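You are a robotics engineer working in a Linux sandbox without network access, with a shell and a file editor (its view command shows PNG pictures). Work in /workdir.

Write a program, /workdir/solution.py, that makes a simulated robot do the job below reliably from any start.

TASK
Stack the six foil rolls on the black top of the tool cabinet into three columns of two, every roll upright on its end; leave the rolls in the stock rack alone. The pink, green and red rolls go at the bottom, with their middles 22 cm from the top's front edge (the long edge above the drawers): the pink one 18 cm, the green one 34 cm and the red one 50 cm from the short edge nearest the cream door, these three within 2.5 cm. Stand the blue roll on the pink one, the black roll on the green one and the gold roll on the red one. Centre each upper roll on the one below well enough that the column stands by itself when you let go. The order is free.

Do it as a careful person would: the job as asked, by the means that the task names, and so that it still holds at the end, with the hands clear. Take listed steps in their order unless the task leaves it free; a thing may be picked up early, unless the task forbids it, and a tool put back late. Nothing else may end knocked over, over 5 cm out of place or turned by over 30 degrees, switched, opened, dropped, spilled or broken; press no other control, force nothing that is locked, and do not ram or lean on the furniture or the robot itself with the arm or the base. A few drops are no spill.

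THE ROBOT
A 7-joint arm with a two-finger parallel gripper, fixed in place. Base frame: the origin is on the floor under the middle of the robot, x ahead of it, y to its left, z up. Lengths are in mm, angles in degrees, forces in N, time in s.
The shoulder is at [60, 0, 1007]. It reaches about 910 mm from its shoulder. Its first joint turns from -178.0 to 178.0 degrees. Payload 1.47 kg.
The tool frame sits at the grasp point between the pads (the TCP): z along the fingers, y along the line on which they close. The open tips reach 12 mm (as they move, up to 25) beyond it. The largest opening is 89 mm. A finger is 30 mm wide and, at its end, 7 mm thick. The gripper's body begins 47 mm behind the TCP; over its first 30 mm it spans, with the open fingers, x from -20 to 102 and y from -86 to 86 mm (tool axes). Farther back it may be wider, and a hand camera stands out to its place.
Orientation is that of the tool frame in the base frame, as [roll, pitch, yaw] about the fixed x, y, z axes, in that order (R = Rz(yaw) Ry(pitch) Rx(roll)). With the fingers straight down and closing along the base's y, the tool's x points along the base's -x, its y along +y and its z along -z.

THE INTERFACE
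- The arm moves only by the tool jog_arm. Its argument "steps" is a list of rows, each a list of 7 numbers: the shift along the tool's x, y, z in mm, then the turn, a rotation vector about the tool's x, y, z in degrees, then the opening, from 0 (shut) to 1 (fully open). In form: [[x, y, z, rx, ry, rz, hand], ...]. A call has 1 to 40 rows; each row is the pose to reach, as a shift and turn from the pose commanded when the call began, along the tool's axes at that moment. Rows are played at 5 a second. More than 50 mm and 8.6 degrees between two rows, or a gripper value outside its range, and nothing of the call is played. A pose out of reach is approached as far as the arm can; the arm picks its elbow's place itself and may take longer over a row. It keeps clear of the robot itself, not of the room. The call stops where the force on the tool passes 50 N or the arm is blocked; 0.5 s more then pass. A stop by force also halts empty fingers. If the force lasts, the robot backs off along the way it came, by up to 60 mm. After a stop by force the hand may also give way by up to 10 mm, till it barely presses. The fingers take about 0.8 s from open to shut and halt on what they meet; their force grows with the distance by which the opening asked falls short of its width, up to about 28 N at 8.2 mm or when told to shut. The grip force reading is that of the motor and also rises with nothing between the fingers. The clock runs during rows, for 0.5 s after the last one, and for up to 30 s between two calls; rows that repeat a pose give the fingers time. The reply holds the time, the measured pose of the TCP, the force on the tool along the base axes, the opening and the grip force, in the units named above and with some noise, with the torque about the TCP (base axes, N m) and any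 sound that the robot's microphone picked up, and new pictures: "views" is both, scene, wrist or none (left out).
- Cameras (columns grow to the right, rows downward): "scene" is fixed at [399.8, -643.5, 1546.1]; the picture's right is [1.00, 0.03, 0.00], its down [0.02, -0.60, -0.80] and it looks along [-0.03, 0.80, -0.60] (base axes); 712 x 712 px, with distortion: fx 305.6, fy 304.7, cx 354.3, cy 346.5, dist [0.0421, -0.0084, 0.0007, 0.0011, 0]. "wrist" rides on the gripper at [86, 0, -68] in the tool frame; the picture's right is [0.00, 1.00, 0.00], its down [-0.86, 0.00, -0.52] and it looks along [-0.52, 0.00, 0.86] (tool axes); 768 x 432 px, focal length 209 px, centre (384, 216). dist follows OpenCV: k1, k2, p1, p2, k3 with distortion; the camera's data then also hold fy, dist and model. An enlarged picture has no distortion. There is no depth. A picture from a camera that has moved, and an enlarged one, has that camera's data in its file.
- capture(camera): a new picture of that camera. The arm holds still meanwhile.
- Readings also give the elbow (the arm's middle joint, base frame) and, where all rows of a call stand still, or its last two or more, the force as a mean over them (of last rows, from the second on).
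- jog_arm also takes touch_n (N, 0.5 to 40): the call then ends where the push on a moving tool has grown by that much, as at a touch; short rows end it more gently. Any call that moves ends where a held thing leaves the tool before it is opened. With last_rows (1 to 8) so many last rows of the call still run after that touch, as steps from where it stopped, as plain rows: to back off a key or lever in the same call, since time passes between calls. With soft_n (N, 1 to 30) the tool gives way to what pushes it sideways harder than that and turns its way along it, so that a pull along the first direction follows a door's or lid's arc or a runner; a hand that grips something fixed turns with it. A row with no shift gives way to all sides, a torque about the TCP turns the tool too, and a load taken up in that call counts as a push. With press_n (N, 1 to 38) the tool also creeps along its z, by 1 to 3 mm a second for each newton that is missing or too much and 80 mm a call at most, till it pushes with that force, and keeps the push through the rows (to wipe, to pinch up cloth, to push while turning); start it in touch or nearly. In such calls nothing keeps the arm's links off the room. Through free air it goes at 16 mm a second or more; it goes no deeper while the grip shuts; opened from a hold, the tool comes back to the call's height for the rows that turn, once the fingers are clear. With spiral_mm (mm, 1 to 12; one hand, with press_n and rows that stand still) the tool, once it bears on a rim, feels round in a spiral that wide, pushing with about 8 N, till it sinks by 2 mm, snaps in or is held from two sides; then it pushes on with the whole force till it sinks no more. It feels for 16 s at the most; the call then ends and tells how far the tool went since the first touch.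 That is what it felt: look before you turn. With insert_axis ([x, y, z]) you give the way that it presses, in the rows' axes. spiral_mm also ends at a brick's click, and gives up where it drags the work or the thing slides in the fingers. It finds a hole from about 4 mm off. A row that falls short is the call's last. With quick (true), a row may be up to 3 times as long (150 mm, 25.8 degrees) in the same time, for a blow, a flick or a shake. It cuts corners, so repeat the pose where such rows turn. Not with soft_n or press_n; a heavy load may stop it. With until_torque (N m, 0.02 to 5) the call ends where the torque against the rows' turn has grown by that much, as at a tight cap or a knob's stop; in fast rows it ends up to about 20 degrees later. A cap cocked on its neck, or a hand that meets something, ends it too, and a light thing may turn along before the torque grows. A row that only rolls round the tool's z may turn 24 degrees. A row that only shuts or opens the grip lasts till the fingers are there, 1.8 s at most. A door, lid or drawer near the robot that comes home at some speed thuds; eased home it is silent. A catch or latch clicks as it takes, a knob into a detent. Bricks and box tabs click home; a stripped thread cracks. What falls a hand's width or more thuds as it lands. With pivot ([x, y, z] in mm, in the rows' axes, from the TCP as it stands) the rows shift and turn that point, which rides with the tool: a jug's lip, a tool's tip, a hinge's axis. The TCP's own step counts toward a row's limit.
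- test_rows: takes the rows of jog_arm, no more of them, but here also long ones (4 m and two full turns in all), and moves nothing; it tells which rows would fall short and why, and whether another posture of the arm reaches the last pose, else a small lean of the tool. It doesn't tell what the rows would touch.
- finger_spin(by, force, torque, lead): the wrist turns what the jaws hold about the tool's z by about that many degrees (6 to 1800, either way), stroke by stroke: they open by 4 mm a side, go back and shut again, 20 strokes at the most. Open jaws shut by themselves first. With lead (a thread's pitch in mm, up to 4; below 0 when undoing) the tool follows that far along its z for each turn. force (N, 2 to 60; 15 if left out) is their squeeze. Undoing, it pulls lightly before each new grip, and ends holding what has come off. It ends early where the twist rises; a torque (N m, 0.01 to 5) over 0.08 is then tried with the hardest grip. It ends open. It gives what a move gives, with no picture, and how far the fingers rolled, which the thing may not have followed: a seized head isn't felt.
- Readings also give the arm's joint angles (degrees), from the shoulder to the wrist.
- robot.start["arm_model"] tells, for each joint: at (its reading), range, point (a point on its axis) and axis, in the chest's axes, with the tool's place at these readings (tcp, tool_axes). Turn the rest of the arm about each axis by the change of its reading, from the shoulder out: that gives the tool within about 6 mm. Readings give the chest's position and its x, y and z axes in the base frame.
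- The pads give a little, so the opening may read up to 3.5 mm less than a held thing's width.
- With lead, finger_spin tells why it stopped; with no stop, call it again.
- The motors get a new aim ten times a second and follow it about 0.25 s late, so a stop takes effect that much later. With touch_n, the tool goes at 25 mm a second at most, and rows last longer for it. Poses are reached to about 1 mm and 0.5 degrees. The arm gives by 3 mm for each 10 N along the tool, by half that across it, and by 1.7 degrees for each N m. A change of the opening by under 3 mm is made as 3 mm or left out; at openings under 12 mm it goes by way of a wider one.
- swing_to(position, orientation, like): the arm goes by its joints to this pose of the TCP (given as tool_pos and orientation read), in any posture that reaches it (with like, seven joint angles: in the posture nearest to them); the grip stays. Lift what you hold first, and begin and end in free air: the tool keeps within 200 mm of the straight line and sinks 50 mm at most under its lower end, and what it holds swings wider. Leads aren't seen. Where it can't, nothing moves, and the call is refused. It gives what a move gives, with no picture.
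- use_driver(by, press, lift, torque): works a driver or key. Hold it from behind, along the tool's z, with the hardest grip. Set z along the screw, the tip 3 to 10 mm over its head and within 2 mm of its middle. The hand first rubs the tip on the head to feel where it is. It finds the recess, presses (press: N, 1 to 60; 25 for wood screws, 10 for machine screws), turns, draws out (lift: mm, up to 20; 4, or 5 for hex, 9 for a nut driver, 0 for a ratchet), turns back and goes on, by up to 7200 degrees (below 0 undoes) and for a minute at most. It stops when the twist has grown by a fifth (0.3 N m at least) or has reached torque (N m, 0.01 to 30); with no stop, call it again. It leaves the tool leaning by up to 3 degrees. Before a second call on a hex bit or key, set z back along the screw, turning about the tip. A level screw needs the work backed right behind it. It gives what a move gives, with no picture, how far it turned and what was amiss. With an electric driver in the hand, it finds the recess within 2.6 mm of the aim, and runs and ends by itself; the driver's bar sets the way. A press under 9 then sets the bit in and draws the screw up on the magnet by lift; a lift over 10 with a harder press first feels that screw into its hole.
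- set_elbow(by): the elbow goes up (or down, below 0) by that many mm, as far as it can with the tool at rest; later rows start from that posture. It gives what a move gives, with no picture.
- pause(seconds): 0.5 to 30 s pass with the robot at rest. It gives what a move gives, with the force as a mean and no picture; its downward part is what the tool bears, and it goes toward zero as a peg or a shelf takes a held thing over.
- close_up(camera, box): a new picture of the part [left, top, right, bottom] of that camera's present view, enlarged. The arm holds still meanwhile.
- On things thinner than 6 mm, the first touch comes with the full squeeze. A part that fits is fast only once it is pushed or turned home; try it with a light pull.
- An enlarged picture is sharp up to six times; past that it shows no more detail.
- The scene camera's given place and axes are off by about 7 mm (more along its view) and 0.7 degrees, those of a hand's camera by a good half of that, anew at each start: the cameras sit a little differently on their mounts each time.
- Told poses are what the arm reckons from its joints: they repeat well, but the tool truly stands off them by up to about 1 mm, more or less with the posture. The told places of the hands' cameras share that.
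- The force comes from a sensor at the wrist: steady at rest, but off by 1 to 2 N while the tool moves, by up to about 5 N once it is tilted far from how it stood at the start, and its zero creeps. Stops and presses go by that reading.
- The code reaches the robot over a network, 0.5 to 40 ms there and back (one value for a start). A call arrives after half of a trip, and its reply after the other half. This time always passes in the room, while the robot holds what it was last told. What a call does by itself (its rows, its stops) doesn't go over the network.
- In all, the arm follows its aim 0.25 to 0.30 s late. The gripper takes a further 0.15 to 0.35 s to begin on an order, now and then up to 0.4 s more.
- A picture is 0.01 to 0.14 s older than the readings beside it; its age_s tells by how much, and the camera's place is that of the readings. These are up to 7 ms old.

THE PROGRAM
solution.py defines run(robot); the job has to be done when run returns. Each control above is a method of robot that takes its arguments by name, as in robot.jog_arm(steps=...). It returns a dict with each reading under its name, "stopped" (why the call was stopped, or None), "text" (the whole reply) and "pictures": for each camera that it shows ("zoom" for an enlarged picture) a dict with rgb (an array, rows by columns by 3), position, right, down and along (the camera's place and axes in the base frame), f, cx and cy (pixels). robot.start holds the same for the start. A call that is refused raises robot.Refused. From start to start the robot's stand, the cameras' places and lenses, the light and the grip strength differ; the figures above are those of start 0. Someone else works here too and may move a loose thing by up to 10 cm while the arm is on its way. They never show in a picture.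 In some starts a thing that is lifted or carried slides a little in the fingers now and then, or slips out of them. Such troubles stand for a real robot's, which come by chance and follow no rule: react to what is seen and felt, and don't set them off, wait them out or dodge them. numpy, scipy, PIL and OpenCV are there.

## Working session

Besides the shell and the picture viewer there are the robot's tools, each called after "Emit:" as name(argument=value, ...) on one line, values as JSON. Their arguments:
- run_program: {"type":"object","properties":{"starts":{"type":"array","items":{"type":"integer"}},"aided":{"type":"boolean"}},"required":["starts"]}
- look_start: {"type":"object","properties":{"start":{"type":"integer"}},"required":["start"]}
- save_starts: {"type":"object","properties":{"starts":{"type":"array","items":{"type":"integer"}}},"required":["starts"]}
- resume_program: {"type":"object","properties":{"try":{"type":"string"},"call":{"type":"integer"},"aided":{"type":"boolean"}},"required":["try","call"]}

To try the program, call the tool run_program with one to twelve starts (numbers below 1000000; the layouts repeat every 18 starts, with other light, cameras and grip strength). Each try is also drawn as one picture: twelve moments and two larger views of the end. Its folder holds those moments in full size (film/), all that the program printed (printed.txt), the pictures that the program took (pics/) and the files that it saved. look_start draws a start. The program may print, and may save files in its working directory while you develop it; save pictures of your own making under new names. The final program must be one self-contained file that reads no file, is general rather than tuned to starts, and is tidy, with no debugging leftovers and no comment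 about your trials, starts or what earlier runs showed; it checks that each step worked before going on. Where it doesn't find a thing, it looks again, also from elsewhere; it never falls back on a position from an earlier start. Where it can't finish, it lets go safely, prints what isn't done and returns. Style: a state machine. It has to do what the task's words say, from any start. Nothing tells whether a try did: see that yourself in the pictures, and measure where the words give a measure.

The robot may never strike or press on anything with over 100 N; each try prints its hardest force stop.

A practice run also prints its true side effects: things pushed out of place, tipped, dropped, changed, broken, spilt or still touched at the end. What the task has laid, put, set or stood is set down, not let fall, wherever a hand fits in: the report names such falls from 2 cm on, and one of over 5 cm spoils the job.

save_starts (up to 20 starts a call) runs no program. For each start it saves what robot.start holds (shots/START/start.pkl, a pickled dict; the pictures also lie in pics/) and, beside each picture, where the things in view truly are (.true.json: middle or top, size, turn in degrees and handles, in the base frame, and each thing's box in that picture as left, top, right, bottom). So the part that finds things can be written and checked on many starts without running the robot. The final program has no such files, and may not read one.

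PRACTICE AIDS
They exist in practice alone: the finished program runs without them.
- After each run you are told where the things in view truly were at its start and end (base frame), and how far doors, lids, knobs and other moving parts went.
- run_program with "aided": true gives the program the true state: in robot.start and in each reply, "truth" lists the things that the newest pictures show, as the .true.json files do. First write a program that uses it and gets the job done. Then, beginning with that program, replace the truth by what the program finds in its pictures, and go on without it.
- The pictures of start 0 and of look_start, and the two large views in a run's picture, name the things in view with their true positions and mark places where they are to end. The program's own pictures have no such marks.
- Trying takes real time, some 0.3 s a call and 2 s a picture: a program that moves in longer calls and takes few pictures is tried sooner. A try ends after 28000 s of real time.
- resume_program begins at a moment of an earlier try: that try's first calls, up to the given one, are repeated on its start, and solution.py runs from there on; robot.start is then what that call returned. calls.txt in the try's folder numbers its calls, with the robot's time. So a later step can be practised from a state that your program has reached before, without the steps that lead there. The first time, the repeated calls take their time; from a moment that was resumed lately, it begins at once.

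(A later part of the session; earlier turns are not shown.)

```bash
cd /workdir && cat dev/machine.py && cat dev/trace.py
```

```text
# ---------------------------------------------------------------- the state machine

class Job:
    """Each state does one step, checks it and returns the next state."""

    def __init__(self, robot):
        self.robot = robot
        self.arm = Arm(robot)
        self.mount = np.zeros(6)
        self.group = {}
        self.scene = None
        self.move = None
        self.surveyed = False
        self.plans = 0

    def run(self):
        state, troubles = self.find_rolls, 0
        while state:
            try:
                state = state()
            except (Trouble, self.robot.Refused) as trouble:
                troubles += 1
                print(f"Trouble in {state.__name__}: {trouble}")
                if troubles > MAX_TROUBLES:
                    return self.give_up("too many steps have failed")
                state = self.recover
            except Stuck as reason:
                return self.give_up(reason)

    # -- states

    def find_rolls(self):
        """Look down and around until a group of differently coloured rolls shows."""
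        arm = self.arm
        arm.untwist()
        ahead, self.group = arm.bearing(arm.pose.point), {}
        for turn in (0, 40, 0, -40, -80, 0, 80):
            bearing = np.clip(ahead + turn, -110, 110)
            arm.move(Pose(arm.shoulder + 380 * heading_vector(bearing) + 300 * UP, aim(bearing)))
            arm.settle_elbow()
            self.group = max(self.group, find_group(self.view()), key=len)
            if len(self.group) >= 4:
                break
        if len(self.group) < 3:
            raise Stuck("the rolls were not found")
        return self.measure

    def measure(self):
        """See the group from several sides: that gives the camera's error, the top and the door's side."""
        arm = self.arm
        middle = np.mean(list(self.group.values()), axis=0)
        bearing, distance = arm.bearing(middle), apart(middle, arm.shoulder)
        pictures = [self.robot.start["pictures"]["wrist"]]
        for swing, short, height, turn, tilt in ((0, 140, 250, 0, 35), (-18, 110, 190, 40, 50), (0, 60, 180, 0, 12),
                                                 (18, 110, 190, -40, 50), (0, 90, 170, 0, 58), (0, 100, 270, 0, 35)):
            point = arm.shoulder + np.clip(distance - short, 330, 480) * heading_vector(bearing + swing)
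            arm.move(arm.pulled_in(Pose(at_height(point, middle[2] + height), aim(bearing + turn, tilt))))
            pictures.append(arm.picture())

        sightings = [(picture, end) for picture in pictures
                     for end in find_ends(View(picture, np.zeros(6)), middle, 450)]
        places, records, radii = {}, [], {}
        for name in COLOURS:
            own = [(picture, end) for picture, end in sightings if end.colour == name]
            agreeing = max(([(picture, end) for picture, end in own if apart(end.point, seed.point) < 35]
                            for _, seed in own), key=len, default=[])
            if len(agreeing) >= 3:
                places[name] = np.mean([end.point for _, end in agreeing], axis=0)
                radii[name] = np.median([end.radius for _, end in agreeing])
                records += [(picture, name, end.pixel) for picture, end in agreeing]
        if len(places) < 3:
            raise Trouble("too few rolls were seen from several sides")
        self.mount, places, error = calibrate(records, places)
        if error > 0.6:
            raise Trouble("the views do not agree")

        z = np.median([place[2] for place in places.values()]) - ROLL_LENGTH
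        feet = {name: at_height(place, z) for name, place in places.items()}
        views = [View(picture, self.mount) for picture in pictures]
        top = self.measure_top(views, list(feet.values()))
        rolls = {name: Roll(foot + UP * ROLL_LENGTH / 2, UP, radii[name])
                 for name, foot in feet.items() if top.inside(foot) > 10}
        self.scene = Scene(arm, top, self.door_side(views, top), rolls)
        return self.survey

    def survey(self):
        """Account for every roll: upright, under another one, or lying."""
        arm, scene = self.arm, self.scene
        self.rise()
        seen, views = set(), []

        def missing():
            covered = {name for name in scene.rolls if scene.load_on(name) in seen}
            return [name for name in COLOURS if name not in seen | covered]

        for along, across in ((0, -190), (170, -150), (-170, -150), (0, -40)):
            arm.move(self.overview(along, across))
            if not views:
                arm.settle_elbow()
            views.append((self.view(), arm.pose))
            seen |= scene.note(views[-1][0])
            if not missing():
                break
        lost = missing()
        for name in lost:
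            scene.rolls.pop(name, None)
        for name in sorted(lost, key=lambda n: n == "black"):
            found = any(scene.note_lying(view, pose, name) for view, pose in reversed(views))
            print(f"The {name} roll " + ("lies on its side." if found else "is not to be seen."))
        self.surveyed = True
        return self.plan

    def plan(self):
        """Choose the next move; the job ends only on a fresh look at everything."""
        scene = self.scene
        self.plans += 1
        if self.plans > MAX_PLANS:
            raise Stuck("the moves do not bring the job to an end")
        for name, goal, bearer in scene.wanted_moves():
            if scene.rolls[name].upright:
                self.move = scene.plan_move(name, goal, bearer)
                if self.move:
                    return self.approach
            elif scene.tries["lying " + name] < 4:
                self.move = Move(name, None, None, None)
                return self.approach_lying
        if not self.surveyed:
            return self.survey
        if scene.undone():
            raise Stuck("no move is left that the arm can make")
        print("Done: the three columns stand, and the hand is clear.")
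        return None

    def approach(self):
        """Come down over the roll, looking twice; plan anew if anything has been moved."""
        arm, scene, move = self.arm, self.scene, self.move
        self.surveyed = False
        self.rise()
        for stage in (0, 1):
            before = {name: roll.middle for name, roll in scene.rolls.items()}
            arm.move(scene.way_down(self.grasp_pose())[stage])
            if move.name not in scene.note(self.view()):
                raise Trouble(f"the {move.name} roll is not where it was")
            if any(name not in before or np.linalg.norm(roll.middle - before[name]) > 8
                   for name, roll in scene.rolls.items()):
                return self.plan
        return self.grasp

    def grasp(self):
        """Go down round the roll, see that it is between the fingers, and shut them."""
        arm, scene, move = self.arm, self.scene, self.move
        pose = self.grasp_pose()
        arm.move(pose.raised(55))
        if arm.feel(pose, 25, 3.5) and arm.pose.gap(pose)[0] > 5:
            raise Trouble(f"the hand touched something on its way down to the {move.name} roll")
        view = self.view()
        scene.note(view, held=move.name)
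        hold = self.see_hold(view)
        if hold is None or np.linalg.norm((arm.pose.turn.apply(hold.end - move.hold.end))[:2]) > 5:
            raise Trouble(f"the {move.name} roll is not between the fingers")
        self.shut(move.hold.radius)
        move.hold = self.see_hold(self.view()) or move.hold
        arm.move(arm.pose.raised(LIFT), CARRY_SPEED)
        return self.carry

    def carry(self):
        """Bring the roll over its goal, watching how it sits in the fingers and where its bearer is."""
        arm, scene, move = self.arm, self.scene, self.move
        route, bearer_seen = None, False
        for _ in range(14):
            before = {name: roll.middle for name, roll in scene.rolls.items()}
            bearer_seen = move.bearer in self.watch() or bearer_seen and len(route) < 1
            if any(name not in before or np.linalg.norm(roll.middle - before[name]) > 8
                   for name, roll in scene.rolls.items()):
                route = None
            if move.bearer:
                if not scene.placed(move.bearer):
                    raise Trouble(f"the {move.bearer} roll has been moved")
                move.goal = scene.rolls[move.bearer].end
            if route == []:
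                return self.set_down
            foot = arm.pose.place(move.hold.roll.foot)
            if move.hold.depth < 10 and apart(foot, move.goal) > 90:
                raise Trouble(f"the {move.name} roll has slid too far to be carried on")
            if route is None:
                start = at_height(foot, max(foot[2], scene.z + LIFT))
                route = scene.plan_route(move.name, move.hold, start, arm.heading, move.goal, move.bearer)
                if route is None:
                    raise Trouble(f"there is no free way for the {move.name} roll")
                if start[2] > foot[2] + 8:
                    route.insert(0, (start, arm.heading))
            station, move.heading = route.pop(0)
            if not route:
                if move.bearer and not bearer_seen and apart(foot, move.goal) > 50:
                    raise Trouble(f"the {move.bearer} roll is not to be seen")
                station = move.goal + LIFT * UP
            arm.move(move.hold.pose(station, move.heading), CARRY_SPEED)
        raise Trouble(f"the {move.name} roll did not arrive")

    def set_down(self):
        """Lower the roll until it bears, let go, and look at how it stands."""
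        arm, scene, move = self.arm, self.scene, self.move
        self.lower_and_release()
        scene.stand(move.name, move.goal)
        scene.tries[move.name] += 1
        arm.move(arm.pose.raised(75), CARRY_SPEED)
        if move.path:
            self.rise()
            self.face_out()
            return self.survey
        if move.name not in scene.note(self.view()):
            raise Trouble(f"the {move.name} roll does not stand where it was put")
        return self.plan

    def approach_lying(self):
        """Look at a lying roll from right above, and plan how to stand it up."""
        arm, scene, name = self.arm, self.scene, self.move.name
        scene.tries["lying " + name] += 1
        self.surveyed = False
        self.rise()
        for _ in range(2):
            middle = scene.rolls[name].middle
            bearing = arm.bearing(middle)
            arm.move(scene.overhead(Pose(middle - 70 * heading_vector(bearing), aim(bearing))))
            view = self.view()
            if name in scene.note(view):
                return self.plan
            if not scene.note_lying(view, arm.pose, name):
                raise Trouble(f"the {name} roll does not lie where it was seen")
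            if apart(scene.rolls[name].middle, middle) < 15:
                break
        self.move = scene.plan_standing_up(name)
        if self.move is None:
            scene.tries["lying " + name] += 2
            return self.plan
        return self.stand_up

    def stand_up(self):
        """Take the lying roll and turn it upright over a free spot."""
        arm, move = self.arm, self.move
        overhead, near, grasp = self.scene.way_down(move.path[0])
        arm.move(overhead)
        arm.move(near)
        if arm.feel(grasp, 25, 3.5) and arm.pose.gap(grasp)[0] > 5:
            raise Trouble(f"the hand touched something on its way down to the {move.name} roll")
        self.shut(move.hold.radius)
        for pose in move.path[1:]:
            arm.move(pose, CARRY_SPEED)
            if not arm.holding:
                raise Trouble(f"the {move.name} roll has slipped out")
        return self.set_down

    def recover(self):
        """Put down what is held, get the hand clear, and look at everything again."""
        if self.scene is None:
            return self.find_rolls
        self.put_down()
        self.rise()
        self.face_out()
        return self.survey

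    def give_up(self, reason):
        """Let go safely and tell what is left."""
        for step in (self.put_down, self.rise) if self.scene else ():
            try:
                step()
            except (Trouble, self.robot.Refused) as trouble:
                print(f"Trouble while stopping: {trouble}")
        left = self.scene.undone() if self.scene else ["no roll has been moved"]
        print(f"Stopped, since {reason}. Not done: {'; '.join(left) or 'the last look'}.")

    # -- steps that the states share

    def view(self):
        return View(self.arm.picture(), self.mount)

    def overview(self, along, across):
        point = self.scene.top.point(along, across) + 390 * UP
        return self.arm.pulled_in(Pose(point, aim(self.arm.bearing(point))))

    def measure_top(self, views, feet):
        """The top's outline, once two views agree on it; takes more views where needed."""
        arm, tops = self.arm, []
        middle = np.mean(feet, axis=0)
        bearing = arm.bearing(middle)

        def all_views():
            yield from (views[1], views[-1])
            for swing, reach in product((0, -15, 15), (350, 430, 500)):
                point = at_height(arm.shoulder + reach * heading_vector(bearing + swing), middle[2] + 420)
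                arm.move(arm.pulled_in(Pose(point, aim(bearing))))
                yield self.view()

        for view in all_views():
            top = find_top(view, feet, arm.shoulder)
            if top is None or top.half[0] < 270 or top.half[1] < 140:
                continue
            for other in tops:
                if (apart(top.middle, other.middle) < 8 and np.abs(top.half - other.half).max() < 6
                        and top.along @ other.along > 0.9997):
                    return Top((top.middle + other.middle) / 2, unit(top.along + other.along),
                               unit(top.across + other.across), (top.half + other.half) / 2)
            tops.append(top)
        raise Stuck("the outline of the cabinet's top was not found")

    def door_side(self, views, top):
        """+1 if the cream door is beyond the end to which `top.along` points, else -1."""
        arm = self.arm
        cream = sum(cream_on_sides(view, top) for view in views)
        for turn in (-60, 60, None):
            if cream.max() > 150 and cream.max() > 3 * cream.min():
                return 1 if cream.argmax() else -1
            if turn is not None:
                point = arm.pose.point
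                arm.move(arm.pulled_in(Pose(point, aim(arm.bearing(point) + turn, 60))))
                cream = cream + cream_on_sides(self.view(), top)
        raise Stuck("the cream door was not found")

    def rise(self):
        """Take the empty hand straight up, and on above all rolls."""
        arm = self.arm
        clear = self.scene.overhead(arm.pose)
        if clear.point[2] > arm.pose.point[2] + 3:
            lifts = np.arange(clear.point[2] - arm.pose.point[2], 0, -15)
            arm.move(arm.pose.raised(next((by for by in lifts if arm.reaches(arm.pose.raised(by))), 0)))
            arm.move(clear)

    def face_out(self):
        """From any turn of the hand back to the usual one, high over the top."""
        arm = self.arm
        if arm.pose.gap(Pose(arm.pose.point, aim(arm.bearing(arm.pose.point))))[1] > 80:
            high = self.overview(0, -190)
            arm.move(arm.pulled_in(Pose(at_height(arm.pose.point, high.point[2] - 40), arm.pose.turn)))
            arm.move(Pose(high.point - 40 * UP, arm.pose.toward(high, 0.5).turn))

    def grasp_pose(self):
        return self.move.hold.pose(self.scene.rolls[self.move.name].foot, self.move.heading)

    def shut(self, radius):
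        self.arm.grip(0.0)
        if abs(self.arm.width - 2 * radius) > 10:
            self.arm.grip(1.0)
            raise Trouble(f"the fingers did not close on the {self.move.name} roll")

    def see_hold(self, view):
        """How the roll sits between the fingers, from the size and shape of its core in the picture."""
        pose, hold = self.arm.pose, self.move.hold
        expected = pose.place(hold.end)
        for sunk in (0, 12, 26, 42):
            for end in find_ends(view, expected - sunk * UP, 36):
                if end.colour == self.move.name and apart(end.point, expected) < 25:
                    point = view.on_level(end.pixel, end.height)
                    end = read_end(view, point) or end
                    point = view.on_level(end.pixel, end.height)
                    slant = np.arctan2((view.origin - point) @ heading_vector(self.arm.heading),
                                       view.origin[2] - point[2])
                    lean = np.degrees(np.arccos(min(np.cos(slant) * end.stretch, 1.0)) - slant)
                    tilt = np.degrees(np.arccos(-pose.turn.apply(UP)[2]))
                    plumb = tilt - lean if slant > 0.25 and abs(lean) > 2.0 else hold.tilt
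                    return Hold(plumb, pose.turn.inv().apply(point - pose.point), hold.radius)
        return None

    def watch(self):
        """While carrying: check the hold and take in the other rolls; gives the names of those seen."""
        move, view = self.move, self.view()
        hold = self.see_hold(view) if self.arm.holding else None
        if hold is None:
            raise Trouble(f"the {move.name} roll is not seen in the fingers")
        move.hold = hold
        return self.scene.note(view, held=move.name)

    def lower_and_release(self):
        """Lower the held roll on to its goal by touch, and open only when it stands there."""
        arm, move = self.arm, self.move
        landing = move.hold.pose(move.goal, move.heading)
        arm.move(landing.raised(min(14.0, arm.pose.point[2] - landing.point[2])), CARRY_SPEED / 2)
        for _ in range(4):
            touched = arm.feel(landing.raised(-14 if move.path else -9), 8, 2.5)
            if not arm.holding:
                raise Trouble(f"the {move.name} roll has slipped out")
            if not touched:
                break
            if not move.path:
                move.hold = self.see_hold(self.view()) or move.hold
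            if arm.pose.place(move.hold.roll.foot)[2] < move.goal[2] + (14 if move.path else 5):
                arm.grip(1.0)
                if arm.width < 2 * move.hold.radius + 8:
                    raise Trouble("the fingers did not open")
                return
        raise Trouble(f"the {move.name} roll did not come to stand")

    def put_down(self):
        """Stand a held roll on the nearest free place of the top; else just open the hand."""
        arm, scene, move = self.arm, self.scene, self.move
        if not arm.holding:
            arm.grip(1.0)
            return
        if abs(arm.pose.turn.apply(move.hold.axis)[2]) > 0.95:
            foot = arm.pose.place(move.hold.roll.foot)
            start = at_height(foot, max(foot[2] + 10, scene.z + LIFT))
            below = [at_height(foot, scene.z)] if scene.top.inside(foot) > 45 else []
            for spot in below + scene.spots(foot, move.name)[:12]:
                route = not move.path and scene.plan_route(move.name, move.hold, start, arm.heading, spot, None)
                if route:
                    for station in [(start, arm.heading)] + route:
                        arm.move(move.hold.pose(*station), CARRY_SPEED)
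                    break
        foot = arm.pose.place(move.hold.roll.surface())[:, 2].min()
        for _ in range(3):
            if arm.feel(arm.pose.raised(scene.z - foot - 20), 20, 2.5):
                break
            foot = scene.z
        arm.grip(1.0)
        scene.stand(move.name, at_height(arm.pose.place(move.hold.roll.foot), scene.z))


def run(robot):
    Job(robot).run()


import time as _t
_log = open("trace.txt", "w")
def _say(*a):
    with np.printoptions(precision=1, suppress=True, linewidth=250):
        print(*a, file=_log, flush=True)
def _wrap(name):
    f = getattr(Job, name)
    def g(self):
        t = _t.process_time()
        try:
            return f(self)
        except Exception as e:
            _say("  !!", repr(e)); raise
        finally:
            m = self.move
            _say(name, self.arm.reading["clock"], "cpu %.1f" % (_t.process_time() - t), self.arm.pose.point, "w", self.arm.width,
                 *((m.name, "tilt %.1f depth %.1f" % (m.hold.tilt, m.hold.depth), m.hold.end, "h %.0f" % (m.heading - self.arm.bearing(self.arm.pose.point)), m.goal) if m and m.hold else ()))
            if self.scene and name in ("survey", "measure"):
                _say("   ", self.mount, self.scene.top.middle, self.scene.top.half, {k: (r.middle, r.radius) if r.upright else (r.middle, r.axis) for k, r in self.scene.rolls.items()})
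    g.__name__ = name
    setattr(Job, name, g)
for _n in "find_rolls measure survey plan approach grasp carry set_down approach_lying stand_up recover".split():
    _wrap(_n)
```

Emit:
run_program(starts=[100])

```text
start 100: the program ran to its end; ended at 574 s after 341 calls; force stops 0; side effects: none; picture: runs/008_start100/film.png
truly, at the start (base frame, mm): pink foil roll middle [537.0, 212.0, 1022.0], turned 45.0 degrees; tool cabinet top top [472.0, 472.0, 960.0], turned -45.0 degrees; blue foil roll middle [651.0, 254.0, 1022.0], turned 45.0 degrees; green foil roll middle [417.0, 318.0, 1022.0], turned 45.0 degrees; black foil roll middle [318.0, 417.0, 1022.0], turned 45.0 degrees; red foil roll middle [212.0, 537.0, 1022.0], turned 45.0 degrees; gold foil roll middle [255.0, 650.0, 1022.0], turned 45.0 degrees
truly, at the end (base frame, mm): pink foil roll middle [584.0, 353.0, 1022.0], turned 55.0 degrees; tool cabinet top top [472.0, 472.0, 960.0], turned -45.0 degrees; blue foil roll middle [655.0, 252.0, 1022.0], turned 43.0 degrees; green foil roll middle [471.0, 466.0, 1022.0], turned 52.0 degrees; black foil roll middle [472.0, 468.0, 1147.0], turned 35.0 degrees; red foil roll middle [358.0, 579.0, 1022.0], turned 34.0 degrees; gold foil roll middle [255.0, 650.0, 1022.0], turned 45.0 degrees
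truly, parts that move: top tool cabinet drawer slides from 0 (shut) to 375 (open) mm: 0 at the start, 0 to 0 on the way, 0 at the end
Trouble in carry: there is no free way for the blue roll
Trouble in carry: there is no free way for the blue roll
Trouble in carry: there is no free way for the blue roll
Trouble in carry: there is no free way for the blue roll
Trouble in carry: there is no free way for the blue roll
Trouble in carry: there is no free way for the blue roll
Trouble in carry: there is no free way for the blue roll
Stopped, since the moves do not bring the job to an end. Not done: the blue roll is not centred on the pink one; the black roll is not centred on the green one; the gold roll is not centred on the red one.
```

```bash
cd /workdir && cat runs/008_start100/trace.txt | head -90; ls runs/008_start100/pics | wc -l
```

```text
find_rolls 4.1 cpu 3.3 [ 141.7  371.5 1307.7] w 88.9
measure 23.0 cpu 3.9 [ 291.5  343.1 1360.1] w 88.9
    [ 0.3  0.   0.2  3.7 -2.1  7.6] [475.3 471.9 960.6] [336.8 222.1] {'pink': (array([ 539.7,  212.5, 1023.1]), np.float64(34.5)), 'blue': (array([ 653.5,  254.9, 1023.1]), np.float64(28.25)), 'green': (array([ 419. ,  318.6, 1023.1]), np.float64(31.0)), 'black': (array([ 319.4,  417.9, 1023.1]), np.float64(25.5)), 'red': (array([ 212.6,  538.5, 1023.1]), np.float64(31.0)), 'gold': (array([ 255.1,  652.5, 1023.1]), np.float64(26.5))}
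survey 29.7 cpu 0.7 [ 341.4  337.8 1349.7] w 88.9
    [ 0.3  0.   0.2  3.7 -2.1  7.6] [475.3 471.9 960.6] [336.8 222.1] {'pink': (array([ 539.7,  212.5, 1023.1]), np.float64(34.5)), 'blue': (array([ 653.5,  254.9, 1023.1]), np.float64(28.25)), 'green': (array([ 419.2,  318.5, 1023.1]), np.float64(31.0)), 'black': (array([ 319.7,  417.8, 1023.1]), np.float64(25.5)), 'red': (array([ 212.6,  538.5, 1023.1]), np.float64(31.0)), 'gold': (array([ 255.1,  652.5, 1023.1]), np.float64(26.5))}
plan 29.7 cpu 0.0 [ 341.4  337.8 1349.7] w 88.9 green tilt 35.0 depth 28.3 [ 16.3   0.  -23.2] h -9 [471.5 465.6 960.6]
approach 34.4 cpu 0.7 [ 418.6  319.  1132.5] w 88.9 green tilt 35.0 depth 28.3 [ 16.3   0.  -23.2] h -0 [471.5 465.6 960.6]
grasp 42.5 cpu 0.2 [ 417.7  318.1 1087.6] w 60.1 green tilt 35.0 depth 29.1 [ 16.9   0.3 -23.7] h -0 [471.5 465.6 960.6]
carry 45.5 cpu 0.5 [ 471.5  466.1 1086.6] w 60.1 green tilt 35.0 depth 29.1 [ 16.4   0.8 -24. ] h -0 [471.5 465.6 960.6]
set_down 53.6 cpu 0.2 [ 470.8  466.3 1132.2] w 88.9 green tilt 35.0 depth 28.9 [ 16.5   0.5 -23.8] h -0 [471.5 465.6 960.6]
plan 53.6 cpu 0.0 [ 470.8  466.3 1132.2] w 88.9 red tilt 35.0 depth 28.3 [ 16.3   0.  -23.2] h 26 [358.4 578.8 960.6]
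approach 58.1 cpu 0.3 [ 212.1  538.7 1216.3] w 88.9 red tilt 35.0 depth 28.3 [ 16.3   0.  -23.2] h -0 [358.4 578.8 960.6]
plan 58.1 cpu 0.0 [ 212.1  538.7 1216.3] w 88.9 pink tilt 35.0 depth 25.9 [ 14.9   0.  -21.2] h -50 [584.7 352.5 960.6]
approach 64.9 cpu 0.4 [ 540.4  213.8 1270.1] w 88.9 pink tilt 35.0 depth 25.9 [ 14.9   0.  -21.2] h -0 [584.7 352.5 960.6]
plan 64.9 cpu 0.0 [ 540.4  213.8 1270.1] w 88.9 pink tilt 35.0 depth 25.9 [ 14.9   0.  -21.2] h -0 [584.7 352.5 960.6]
approach 68.5 cpu 0.5 [ 538.9  211.6 1135.1] w 88.9 pink tilt 35.0 depth 25.9 [ 14.9   0.  -21.2] h -0 [584.7 352.5 960.6]
grasp 76.2 cpu 0.2 [ 537.8  211.5 1089.7] w 66.4 pink tilt 35.0 depth 24.9 [ 14.7   0.8 -20.2] h -0 [584.7 352.5 960.6]
carry 79.3 cpu 0.4 [ 584.   352.6 1091.8] w 66.4 pink tilt 35.0 depth 24.5 [ 14.6   0.9 -19.7] h -0 [584.7 352.5 960.6]
set_down 87.3 cpu 0.2 [ 583.4  352.7 1136.3] w 88.9 pink tilt 35.0 depth 24.4 [ 14.3   0.6 -19.7] h -0 [584.7 352.5 960.6]
plan 87.3 cpu 0.0 [ 583.4  352.7 1136.3] w 88.9 red tilt 35.0 depth 28.3 [ 16.3   0.  -23.2] h 40 [358.4 578.8 960.6]
approach 92.5 cpu 0.3 [ 213.3  539.7 1215.3] w 88.9 red tilt 35.0 depth 28.3 [ 16.3   0.  -23.2] h -0 [358.4 578.8 960.6]
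plan 92.5 cpu 0.0 [ 213.3  539.7 1215.3] w 88.9 black tilt 35.0 depth 32.2 [ 18.5   0.  -26.4] h -0 [ 472.   465.8 1085.6]
approach 95.4 cpu 0.4 [ 219.9  556.  1270.7] w 88.9 black tilt 35.0 depth 32.2 [ 18.5   0.  -26.4] h -0 [ 472.   465.8 1085.6]
plan 95.4 cpu 0.1 [ 219.9  556.  1270.7] w 88.9 red tilt 35.0 depth 28.3 [ 16.3   0.  -23.2] h 40 [358.4 578.8 960.6]
approach 98.4 cpu 0.4 [ 213.7  538.1 1270. ] w 88.9 red tilt 35.0 depth 28.3 [ 16.3   0.  -23.2] h 40 [358.4 578.8 960.6]
plan 98.4 cpu 0.0 [ 213.7  538.1 1270. ] w 88.9 red tilt 35.0 depth 28.3 [ 16.3   0.  -23.2] h 0 [358.4 578.8 960.6]
approach 103.2 cpu 0.4 [ 212.7  537.8 1132.3] w 88.9 red tilt 35.0 depth 28.3 [ 16.3   0.  -23.2] h -0 [358.4 578.8 960.6]
grasp 110.9 cpu 0.1 [ 213.8  536.8 1087.6] w 60.7 red tilt 35.0 depth 28.9 [ 16.9   0.5 -23.4] h 0 [358.4 578.8 960.6]
carry 113.8 cpu 0.3 [ 357.9  578.8 1087.1] w 60.7 red tilt 35.0 depth 28.7 [ 16.8   0.3 -23.3] h -0 [358.4 578.8 960.6]
set_down 121.9 cpu 0.2 [ 358.2  578.4 1132.5] w 88.4 red tilt 35.0 depth 28.7 [ 17.    0.4 -23.1] h -0 [358.4 578.8 960.6]
plan 121.9 cpu 0.0 [ 358.2  578.4 1132.5] w 88.4 black tilt 35.0 depth 32.2 [ 18.5   0.  -26.4] h -5 [ 472.   465.8 1085.6]
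approach 128.8 cpu 0.6 [ 319.6  416.7 1128.9] w 88.4 black tilt 35.0 depth 32.2 [ 18.5   0.  -26.4] h 0 [ 472.   465.8 1085.6]
grasp 136.5 cpu 0.1 [ 319.4  417.5 1084. ] w 49.3 black tilt 35.0 depth 31.9 [ 17.5   0.6 -26.7] h -0 [ 472.   465.8 1085.6]
carry 143.6 cpu 1.0 [ 472.5  467.4 1209.5] w 49.3 black tilt 35.0 depth 31.3 [ 17.2   0.8 -26.2] h -0 [ 472.4  466.8 1085.6]
set_down 151.7 cpu 0.5 [ 472.7  468.6 1254. ] w 88.9 black tilt 35.0 depth 31.4 [ 17.1   0.8 -26.3] h -0 [ 472.4  466.8 1085.6]
plan 151.7 cpu 0.0 [ 472.7  468.6 1254. ] w 88.9 blue tilt 35.0 depth 30.3 [ 17.4   0.  -24.8] h -0 [ 584.3  352.4 1085.6]
approach 158.3 cpu 0.4 [ 651.3  254.4 1130.7] w 88.9 blue tilt 35.0 depth 30.3 [ 17.4   0.  -24.8] h 25 [ 584.3  352.4 1085.6]
grasp 166.1 cpu 0.1 [ 651.9  254.1 1084.5] w 57.2 blue tilt 35.0 depth 30.8 [ 17.4   0.4 -25.5] h 25 [ 584.3  352.4 1085.6]
  !! Trouble('there is no free way for the blue roll')
carry 168.6 cpu 0.5 [ 651.9  253.9 1209.6] w 57.2 blue tilt 35.0 depth 31.2 [ 17.5   0.4 -25.9] h 25 [ 584.7  353.2 1085.6]
recover 183.4 cpu 1.4 [ 652.7  254.6 1270.7] w 88.9 blue tilt 35.0 depth 31.2 [ 17.5   0.4 -25.9] h 25 [ 584.7  353.2 1085.6]
survey 187.8 cpu 0.5 [ 341.3  338.4 1351.5] w 88.9 blue tilt 35.0 depth 31.2 [ 17.5   0.4 -25.9] h -2 [ 584.7  353.2 1085.6]
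    [ 0.3  0.   0.2  3.7 -2.1  7.6] [475.3 471.9 960.6] [336.8 222.1] {'pink': (array([ 584.7,  353.2, 1023.1]), np.float64(34.5)), 'blue': (array([ 651.8,  253.6, 1023.1]), np.float64(28.25)), 'green': (array([ 472.4,  466.8, 1023.1]), np.float64(31.0)), 'black': (array([ 473.5,  469.1, 1148.1]), np.float64(25.5)), 'red': (array([ 359. ,  579.1, 1023.1]), np.float64(31.0)), 'gold': (array([ 255.7,  651.8, 1023.1]), np.float64(26.5))}
plan 187.8 cpu 0.0 [ 341.3  338.4 1351.5] w 88.9 blue tilt 35.0 depth 30.3 [ 17.4   0.  -24.8] h -2 [ 584.7  353.2 1085.6]
approach 193.8 cpu 0.5 [ 652.1  254.8 1131.2] w 88.9 blue tilt 35.0 depth 30.3 [ 17.4   0.  -24.8] h 25 [ 584.7  353.2 1085.6]
grasp 201.4 cpu 0.1 [ 653.4  254.4 1085.5] w 56.8 blue tilt 35.0 depth 30.4 [ 17.    0.8 -25.2] h 25 [ 584.7  353.2 1085.6]
  !! Trouble('there is no free way for the blue roll')
carry 203.9 cpu 0.5 [ 653.1  253.2 1210.2] w 56.8 blue tilt 35.0 depth 30.6 [ 17.1   0.3 -25.4] h 25 [ 584.5  353.2 1085.6]
recover 218.5 cpu 1.4 [ 653.6  252.3 1270.5] w 88.4 blue tilt 35.0 depth 30.6 [ 17.1   0.3 -25.4] h 25 [ 584.5  353.2 1085.6]
survey 221.7 cpu 0.5 [ 340.4  338.4 1350.7] w 88.4 blue tilt 35.0 depth 30.6 [ 17.1   0.3 -25.4] h -2 [ 584.5  353.2 1085.6]
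    [ 0.3  0.   0.2  3.7 -2.1  7.6] [475.3 471.9 960.6] [336.8 222.1] {'pink': (array([ 584.5,  353.2, 1023.1]), np.float64(34.5)), 'blue': (array([ 652.8,  253. , 1023.1]), np.float64(28.25)), 'green': (array([ 472.4,  466.8, 1023.1]), np.float64(31.0)), 'black': (array([ 473.7,  469.1, 1148.1]), np.float64(25.5)), 'red': (array([ 359. ,  579.1, 1023.1]), np.float64(31.0)), 'gold': (array([ 255.7,  651.8, 1023.1]), np.float64(26.5))}
plan 221.7 cpu 0.0 [ 340.4  338.4 1350.7] w 88.4 blue tilt 35.0 depth 30.3 [ 17.4   0.  -24.8] h -2 [ 584.5  353.2 1085.6]
approach 227.6 cpu 0.5 [ 653.4  252.9 1130.4] w 88.4 blue tilt 35.0 depth 30.3 [ 17.4   0.  -24.8] h 25 [ 584.5  353.2 1085.6]
grasp 235.2 cpu 0.1 [ 653.3  252.6 1085.5] w 56.8 blue tilt 35.0 depth 29.9 [ 17.3  -0.  -24.4] h 25 [ 584.5  353.2 1085.6]
  !! Trouble('there is no free way for the blue roll')
carry 237.7 cpu 0.5 [ 652.8  252.6 1210.5] w 56.8 blue tilt 35.0 depth 30.0 [ 17.2   0.3 -24.5] h 25 [ 584.4  352.8 1085.6]
recover 252.7 cpu 1.4 [ 652.   252.  1271.1] w 88.9 blue tilt 35.0 depth 30.0 [ 17.2   0.3 -24.5] h 25 [ 584.4  352.8 1085.6]
survey 255.8 cpu 0.6 [ 341.1  338.7 1350.3] w 88.9 blue tilt 35.0 depth 30.0 [ 17.2   0.3 -24.5] h -2 [ 584.4  352.8 1085.6]
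    [ 0.3  0.   0.2  3.7 -2.1  7.6] [475.3 471.9 960.6] [336.8 222.1] {'pink': (array([ 584.4,  352.8, 1023.1]), np.float64(34.5)), 'blue': (array([ 652.8,  252. , 1023.1]), np.float64(28.25)), 'green': (array([ 472.4,  466.8, 1023.1]), np.float64(31.0)), 'black': (array([ 473.7,  469.2, 1148.1]), np.float64(25.5)), 'red': (array([ 359. ,  579.1, 1023.1]), np.float64(31.0)), 'gold': (array([ 255.7,  651.8, 1023.1]), np.float64(26.5))}
plan 255.8 cpu 0.0 [ 341.1  338.7 1350.3] w 88.9 blue tilt 35.0 depth 30.3 [ 17.4   0.  -24.8] h -2 [ 584.4  352.8 1085.6]
approach 262.0 cpu 0.6 [ 653.6  252.2 1130.6] w 88.9 blue tilt 35.0 depth 30.3 [ 17.4   0.  -24.8] h 25 [ 584.4  352.8 1085.6]
grasp 269.7 cpu 0.2 [ 653.   252.2 1085.4] w 56.8 blue tilt 35.0 depth 30.1 [ 17.    0.4 -24.9] h 25 [ 584.4  352.8 1085.6]
  !! Trouble('there is no free way for the blue roll')
carry 272.2 cpu 0.4 [ 652.7  252.5 1210.5] w 56.8 blue tilt 35.0 depth 30.2 [ 17.1   0.4 -24.9] h 25 [ 584.9  353.2 1085.6]
recover 287.4 cpu 1.8 [ 653.5  253.1 1271.2] w 88.4 blue tilt 35.0 depth 30.2 [ 17.1   0.4 -24.9] h 25 [ 584.9  353.2 1085.6]
survey 290.6 cpu 0.6 [ 340.3  337.2 1350.5] w 88.4 blue tilt 35.0 depth 30.2 [ 17.1   0.4 -24.9] h -2 [ 584.9  353.2 1085.6]
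    [ 0.3  0.   0.2  3.7 -2.1  7.6] [475.3 471.9 960.6] [336.8 222.1] {'pink': (array([ 584.9,  353.2, 1023.1]), np.float64(34.5)), 'blue': (array([ 653.1,  252.3, 1023.1]), np.float64(28.25)), 'green': (array([ 472.4,  466.8, 1023.1]), np.float64(31.0)), 'black': (array([ 473.5,  468.8, 1148.1]), np.float64(25.5)), 'red': (array([ 359. ,  579.1, 1023.1]), np.float64(31.0)), 'gold': (array([ 255.7,  651.8, 1023.1]), np.float64(26.5))}
plan 290.6 cpu 0.0 [ 340.3  337.2 1350.5] w 88.4 blue tilt 35.0 depth 30.3 [ 17.4   0.  -24.8] h -2 [ 584.9  353.2 1085.6]
approach 296.8 cpu 0.6 [ 654.5  253.7 1130.4] w 88.4 blue tilt 35.0 depth 30.3 [ 17.4   0.  -24.8] h 25 [ 584.9  353.2 1085.6]
grasp 304.6 cpu 0.1 [ 653.7  253.  1084.5] w 56.8 blue tilt 35.0 depth 30.2 [ 17.3   0.5 -24.8] h 25 [ 584.9  353.2 1085.6]
  !! Trouble('there is no free way for the blue roll')
carry 307.1 cpu 0.6 [ 653.9  251.4 1210.8] w 56.8 blue tilt 35.0 depth 30.5 [ 17.5   0.2 -25. ] h 25 [ 584.7  353.2 1085.6]
recover 321.3 cpu 1.8 [ 653.1  252.2 1270.6] w 88.4 blue tilt 35.0 depth 30.5 [ 17.5   0.2 -25. ] h 25 [ 584.7  353.2 1085.6]
survey 324.5 cpu 0.6 [ 341.   336.5 1350.3] w 88.4 blue tilt 35.0 depth 30.5 [ 17.5   0.2 -25. ] h -2 [ 584.7  353.2 1085.6]
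    [ 0.3  0.   0.2  3.7 -2.1  7.6] [475.3 471.9 960.6] [336.8 222.1] {'pink': (array([ 584.7,  353.2, 1023.1]), np.float64(34.5)), 'blue': (array([ 653.8,  252.3, 1023.1]), np.float64(28.25)), 'green': (array([ 472.4,  466.8, 1023.1]), np.float64(31.0)), 'black': (array([ 473.6,  469.2, 1148.1]), np.float64(25.5)), 'red': (array([ 359. ,  579.1, 1023.1]), np.float64(31.0)), 'gold': (array([ 255.7,  651.8, 1023.1]), np.float64(26.5))}
plan 324.5 cpu 0.0 [ 341.   336.5 1350.3] w 88.4 blue tilt 35.0 depth 30.3 [ 17.4   0.  -24.8] h -2 [ 584.7  353.2 1085.6]
approach 330.6 cpu 0.5 [ 654.4  252.4 1130.2] w 88.4 blue tilt 35.0 depth 30.3 [ 17.4   0.  -24.8] h 25 [ 584.7  353.2 1085.6]
grasp 338.7 cpu 0.2 [ 654.7  252.1 1085.2] w 56.8 blue tilt 35.0 depth 30.7 [ 17.4   0.4 -25.3] h 25 [ 584.7  353.2 1085.6]
  !! Trouble('there is no free way for the blue roll')
carry 341.2 cpu 0.6 [ 653.7  251.9 1210.5] w 56.8 blue tilt 35.0 depth 30.6 [ 17.3   0.5 -25.2] h 25 [ 584.6  353.3 1085.6]
recover 356.2 cpu 1.7 [ 652.5  252.9 1271.4] w 88.4 blue tilt 35.0 depth 30.6 [ 17.3   0.5 -25.2] h 25 [ 584.6  353.3 1085.6]
survey 359.4 cpu 0.6 [ 341.1  336.8 1350.7] w 88.4 blue tilt 35.0 depth 30.6 [ 17.3   0.5 -25.2] h -2 [ 584.6  353.3 1085.6]
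    [ 0.3  0.   0.2  3.7 -2.1  7.6] [475.3 471.9 960.6] [336.8 222.1] {'pink': (array([ 584.6,  353.3, 1023.1]), np.float64(34.5)), 'blue': (array([ 653.8,  251.8, 1023.1]), np.float64(28.25)), 'green': (array([ 472.4,  466.8, 1023.1]), np.float64(31.0)), 'black': (array([ 473.3,  469.2, 1148.1]), np.float64(25.5)), 'red': (array([ 359. ,  579.1, 1023.1]), np.float64(31.0)), 'gold': (array([ 255.7,  651.8, 1023.1]), np.float64(26.5))}
plan 359.4 cpu 0.0 [ 341.1  336.8 1350.7] w 88.4 blue tilt 35.0 depth 30.3 [ 17.4   0.  -24.8] h -2 [ 584.6  353.3 1085.6]
approach 365.6 cpu 0.5 [ 654.2  253.  1130.4] w 88.4 blue tilt 35.0 depth 30.3 [ 17.4   0.  -24.8] h 25 [ 584.6  353.3 1085.6]
grasp 373.4 cpu 0.1 [ 654.1  251.5 1084.6] w 56.8 blue tilt 35.0 depth 31.4 [ 17.4   0.6 -26.1] h 25 [ 584.6  353.3 1085.6]
  !! Trouble('there is no free way for the blue roll')
carry 375.9 cpu 0.6 [ 655.1  252.8 1208.9] w 56.8 blue tilt 35.0 depth 31.4 [ 17.9   0.5 -25.8] h 25 [ 584.5  352.9 1085.6]
recover 391.4 cpu 1.9 [ 646.3  247.6 1270.9] w 88.4 blue tilt 35.0 depth 31.4 [ 17.9   0.5 -25.8] h 25 [ 584.5  352.9 1085.6]
survey 394.6 cpu 0.6 [ 341.   338.1 1350.2] w 88.4 blue tilt 35.0 depth 31.4 [ 17.9   0.5 -25.8] h -2 [ 584.5  352.9 1085.6]
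290
```

View /workdir/runs/008_start100/film.png

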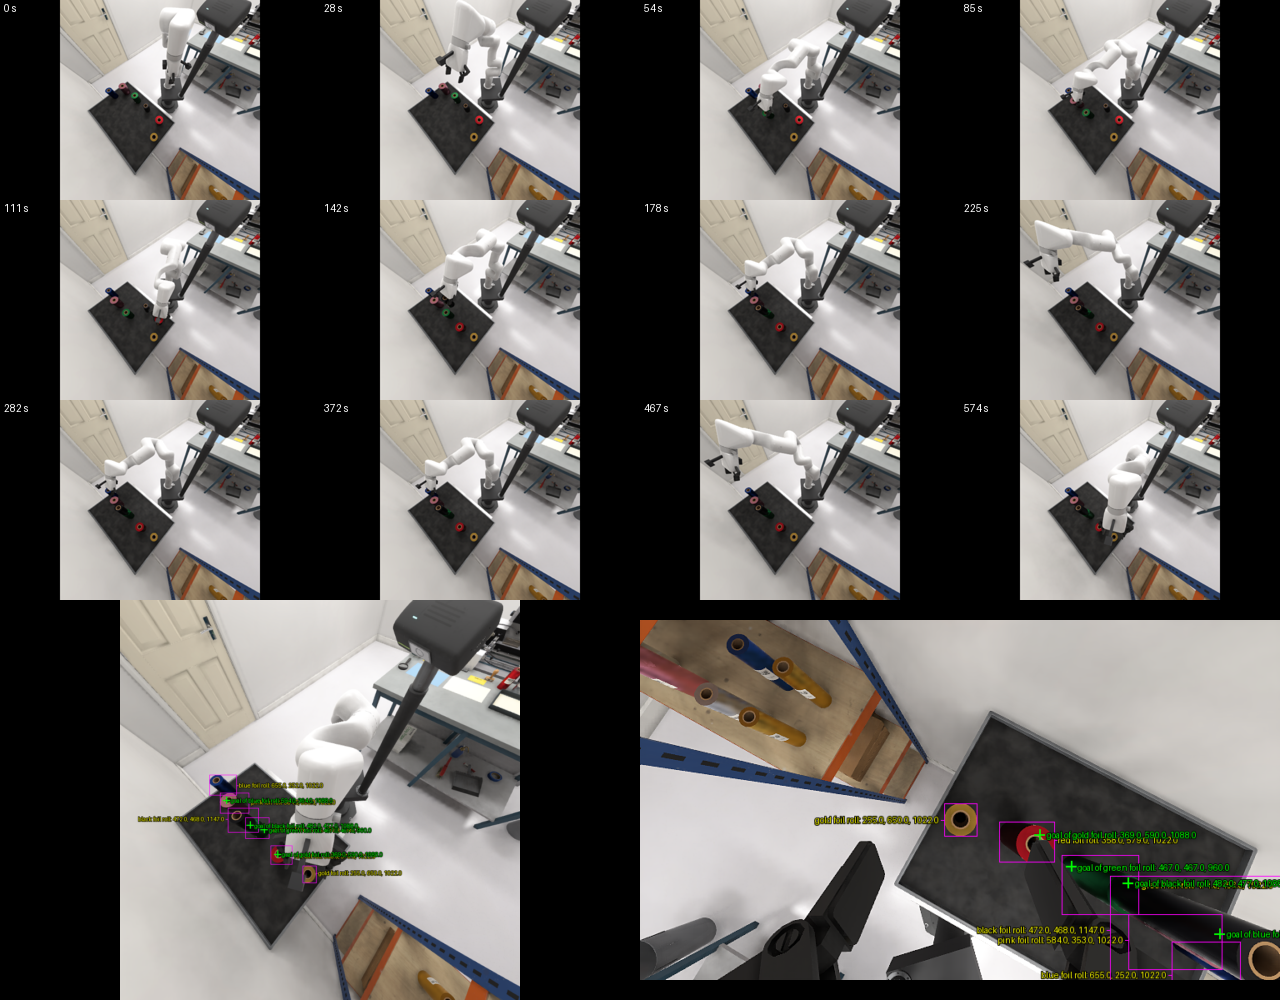

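```bash
cd /workdir && tail -n +91 runs/008_start100/trace.txt | cut -c1-200 | head -50; head -40 runs/008_start100/calls.txt | cut -c1-160; ls runs/008_start100/pics | head; cat runs/008_start100/pics/001*.json | head -40
```

```text
    [ 0.3  0.   0.2  3.7 -2.1  7.6] [475.3 471.9 960.6] [336.8 222.1] {'pink': (array([ 584.5,  352.9, 1023.1]), np.float64(34.5)), 'blue': (array([ 655.9,  251.8, 1023.1]), np.float64(28.25)), 'green
plan 394.6 cpu 0.0 [ 341.   338.1 1350.2] w 88.4 gold tilt 35.0 depth 31.5 [ 18.1   0.  -25.8] h 48 [ 359.   579.1 1085.6]
approach 398.1 cpu 0.4 [ 244.8  613.8 1272.1] w 88.4 gold tilt 35.0 depth 31.5 [ 18.1   0.  -25.8] h 25 [ 359.   579.1 1085.6]
plan 398.1 cpu 0.0 [ 244.8  613.8 1272.1] w 88.4 black tilt 35.0 depth 32.2 [ 18.5   0.  -26.4] h 0 [ 472.4  466.8 1085.6]
approach 400.5 cpu 0.4 [ 244.4  630.3 1270.7] w 88.4 black tilt 35.0 depth 32.2 [ 18.5   0.  -26.4] h -0 [ 472.4  466.8 1085.6]
plan 400.5 cpu 0.0 [ 244.4  630.3 1270.7] w 88.4 blue tilt 35.0 depth 30.3 [ 17.4   0.  -24.8] h -26 [ 584.5  352.9 1085.6]
approach 405.4 cpu 0.4 [ 645.6  246.8 1272.6] w 88.4 blue tilt 35.0 depth 30.3 [ 17.4   0.  -24.8] h 25 [ 584.5  352.9 1085.6]
plan 405.4 cpu 0.0 [ 645.6  246.8 1272.6] w 88.4 gold tilt 35.0 depth 31.5 [ 18.1   0.  -25.8] h 75 [ 359.1  580.1 1085.6]
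approach 410.2 cpu 0.4 [ 244.2  613.8 1270.9] w 88.4 gold tilt 35.0 depth 31.5 [ 18.1   0.  -25.8] h 25 [ 359.1  580.1 1085.6]
plan 410.2 cpu 0.0 [ 244.2  613.8 1270.9] w 88.4 black tilt 35.0 depth 32.2 [ 18.5   0.  -26.4] h 0 [ 472.4  466.8 1085.6]
approach 412.6 cpu 0.4 [ 245.4  630.6 1270.4] w 88.4 black tilt 35.0 depth 32.2 [ 18.5   0.  -26.4] h 0 [ 472.4  466.8 1085.6]
plan 412.6 cpu 0.0 [ 245.4  630.6 1270.4] w 88.4 blue tilt 35.0 depth 30.3 [ 17.4   0.  -24.8] h -26 [ 584.6  353.1 1085.6]
approach 417.5 cpu 0.4 [ 647.5  247.9 1269.6] w 88.4 blue tilt 35.0 depth 30.3 [ 17.4   0.  -24.8] h 25 [ 584.6  353.1 1085.6]
plan 417.5 cpu 0.0 [ 647.5  247.9 1269.6] w 88.4 gold tilt 35.0 depth 31.5 [ 18.1   0.  -25.8] h 75 [ 359.1  580.1 1085.6]
approach 422.3 cpu 0.3 [ 245.4  615.3 1270.5] w 88.4 gold tilt 35.0 depth 31.5 [ 18.1   0.  -25.8] h 25 [ 359.1  580.1 1085.6]
plan 422.3 cpu 0.0 [ 245.4  615.3 1270.5] w 88.4 black tilt 35.0 depth 32.2 [ 18.5   0.  -26.4] h 0 [ 472.4  466.8 1085.6]
approach 424.6 cpu 0.4 [ 244.7  631.4 1270.6] w 88.4 black tilt 35.0 depth 32.2 [ 18.5   0.  -26.4] h 0 [ 472.4  466.8 1085.6]
plan 424.6 cpu 0.0 [ 244.7  631.4 1270.6] w 88.4 blue tilt 35.0 depth 30.3 [ 17.4   0.  -24.8] h -26 [ 584.5  353.2 1085.6]
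approach 429.6 cpu 0.4 [ 646.9  247.4 1270.4] w 88.4 blue tilt 35.0 depth 30.3 [ 17.4   0.  -24.8] h 25 [ 584.5  353.2 1085.6]
plan 429.6 cpu 0.0 [ 646.9  247.4 1270.4] w 88.4 gold tilt 35.0 depth 31.5 [ 18.1   0.  -25.8] h 75 [ 359.1  580.1 1085.6]
approach 434.4 cpu 0.4 [ 243.5  612.4 1269.4] w 88.4 gold tilt 35.0 depth 31.5 [ 18.1   0.  -25.8] h 25 [ 359.1  580.1 1085.6]
plan 434.4 cpu 0.0 [ 243.5  612.4 1269.4] w 88.4 black tilt 35.0 depth 32.2 [ 18.5   0.  -26.4] h 0 [ 472.4  466.8 1085.6]
approach 436.8 cpu 0.4 [ 244.5  630.6 1271.2] w 88.4 black tilt 35.0 depth 32.2 [ 18.5   0.  -26.4] h 0 [ 472.4  466.8 1085.6]
plan 436.8 cpu 0.0 [ 244.5  630.6 1271.2] w 88.4 blue tilt 35.0 depth 30.3 [ 17.4   0.  -24.8] h -26 [ 584.6  353.  1085.6]
approach 441.9 cpu 0.4 [ 646.2  246.9 1268.9] w 88.4 blue tilt 35.0 depth 30.3 [ 17.4   0.  -24.8] h 25 [ 584.6  353.  1085.6]
plan 441.9 cpu 0.0 [ 646.2  246.9 1268.9] w 88.4 gold tilt 35.0 depth 31.5 [ 18.1   0.  -25.8] h 75 [ 358.9  579.9 1085.6]
approach 446.7 cpu 0.4 [ 244.7  613.2 1268.5] w 88.4 gold tilt 35.0 depth 31.5 [ 18.1   0.  -25.8] h 25 [ 358.9  579.9 1085.6]
plan 446.7 cpu 0.0 [ 244.7  613.2 1268.5] w 88.4 black tilt 35.0 depth 32.2 [ 18.5   0.  -26.4] h 0 [ 472.4  466.8 1085.6]
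approach 449.1 cpu 0.4 [ 244.4  630.6 1271. ] w 88.4 black tilt 35.0 depth 32.2 [ 18.5   0.  -26.4] h 0 [ 472.4  466.8 1085.6]
plan 449.1 cpu 0.0 [ 244.4  630.6 1271. ] w 88.4 blue tilt 35.0 depth 30.3 [ 17.4   0.  -24.8] h -26 [ 584.5  353.  1085.6]
approach 454.1 cpu 0.5 [ 646.1  246.  1271.2] w 88.4 blue tilt 35.0 depth 30.3 [ 17.4   0.  -24.8] h 25 [ 584.5  353.  1085.6]
plan 454.1 cpu 0.0 [ 646.1  246.  1271.2] w 88.4 gold tilt 35.0 depth 31.5 [ 18.1   0.  -25.8] h 76 [ 358.9  579.9 1085.6]
approach 459.2 cpu 0.4 [ 244.8  614.7 1269.5] w 88.4 gold tilt 35.0 depth 31.5 [ 18.1   0.  -25.8] h 25 [ 358.9  579.9 1085.6]
plan 459.2 cpu 0.0 [ 244.8  614.7 1269.5] w 88.4 black tilt 35.0 depth 32.2 [ 18.5   0.  -26.4] h 0 [ 472.4  466.8 1085.6]
approach 461.6 cpu 0.4 [ 244.8  630.8 1270.8] w 88.4 black tilt 35.0 depth 32.2 [ 18.5   0.  -26.4] h 0 [ 472.4  466.8 1085.6]
plan 461.6 cpu 0.0 [ 244.8  630.8 1270.8] w 88.4 blue tilt 35.0 depth 30.3 [ 17.4   0.  -24.8] h -26 [ 584.5  353.1 1085.6]
approach 466.6 cpu 0.5 [ 649.2  249.2 1272.9] w 88.4 blue tilt 35.0 depth 30.3 [ 17.4   0.  -24.8] h 25 [ 584.5  353.1 1085.6]
plan 466.6 cpu 0.0 [ 649.2  249.2 1272.9] w 88.4 gold tilt 35.0 depth 31.5 [ 18.1   0.  -25.8] h 75 [ 358.9  579.9 1085.6]
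approach 471.7 cpu 0.4 [ 244.4  614.5 1269. ] w 88.4 gold tilt 35.0 depth 31.5 [ 18.1   0.  -25.8] h 25 [ 358.9  579.9 1085.6]
plan 471.7 cpu 0.0 [ 244.4  614.5 1269. ] w 88.4 black tilt 35.0 depth 32.2 [ 18.5   0.  -26.4] h 0 [ 472.4  466.8 1085.6]
approach 474.1 cpu 0.4 [ 244.7  631.  1270.9] w 88.4 black tilt 35.0 depth 32.2 [ 18.5   0.  -26.4] h 0 [ 472.4  466.8 1085.6]
plan 474.1 cpu 0.0 [ 244.7  631.  1270.9] w 88.4 blue tilt 35.0 depth 30.3 [ 17.4   0.  -24.8] h -26 [ 584.6  353.1 1085.6]
approach 479.2 cpu 0.5 [ 647.   248.6 1269.5] w 88.4 blue tilt 35.0 depth 30.3 [ 17.4   0.  -24.8] h 25 [ 584.6  353.1 1085.6]
plan 479.2 cpu 0.0 [ 647.   248.6 1269.5] w 88.4 gold tilt 35.0 depth 31.5 [ 18.1   0.  -25.8] h 75 [ 358.9  579.9 1085.6]
approach 484.0 cpu 0.4 [ 244.6  612.5 1269.9] w 88.4 gold tilt 35.0 depth 31.5 [ 18.1   0.  -25.8] h 25 [ 358.9  579.9 1085.6]
plan 484.0 cpu 0.0 [ 244.6  612.5 1269.9] w 88.4 black tilt 35.0 depth 32.2 [ 18.5   0.  -26.4] h 0 [ 472.4  466.8 1085.6]
approach 486.4 cpu 0.5 [ 244.5  630.2 1271.2] w 88.4 black tilt 35.0 depth 32.2 [ 18.5   0.  -26.4] h 0 [ 472.4  466.8 1085.6]
plan 486.4 cpu 0.0 [ 244.5  630.2 1271.2] w 88.4 blue tilt 35.0 depth 30.3 [ 17.4   0.  -24.8] h -26 [ 584.5  353.  1085.6]
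approach 491.5 cpu 0.5 [ 644.3  245.4 1272.3] w 88.4 blue tilt 35.0 depth 30.3 [ 17.4   0.  -24.8] h 25 [ 584.5  353.  1085.6]
plan 491.5 cpu 0.0 [ 644.3  245.4 1272.3] w 88.4 gold tilt 35.0 depth 31.5 [ 18.1   0.  -25.8] h 76 [ 358.9  579.9 1085.6]
1 1.8 s jog_arm
2 4.1 s jog_arm
3 4.2 s capture
4 9.4 s jog_arm
5 9.4 s capture
6 12.0 s jog_arm
7 12.0 s capture
8 15.2 s jog_arm
9 15.2 s capture
10 18.5 s jog_arm
11 18.5 s capture
12 21.1 s jog_arm
13 21.1 s capture
14 23.0 s jog_arm
15 23.1 s capture
16 28.2 s jog_arm
17 29.7 s swing_to
18 29.8 s capture
19 32.4 s jog_arm
20 32.4 s capture
21 34.4 s jog_arm
22 34.5 s capture
23 35.9 s jog_arm
24 38.8 s jog_arm
25 38.8 s capture
26 41.0 s jog_arm
27 41.1 s capture
28 42.5 s jog_arm
29 42.5 s capture
30 45.5 s jog_arm
31 45.5 s capture
32 45.7 s capture
33 47.2 s jog_arm
34 50.1 s jog_arm
35 50.1 s capture
36 51.7 s jog_arm
37 53.6 s jog_arm
38 53.6 s capture
39 55.3 s jog_arm
40 58.1 s jog_arm
000_scene.json
000_scene.png
000_wrist.json
000_wrist.png
003_wrist.json
003_wrist.png
006_wrist.json
006_wrist.png
008_wrist.json
008_wrist.pngcat: 'runs/008_start100/pics/001*.json': No such file or directory
```

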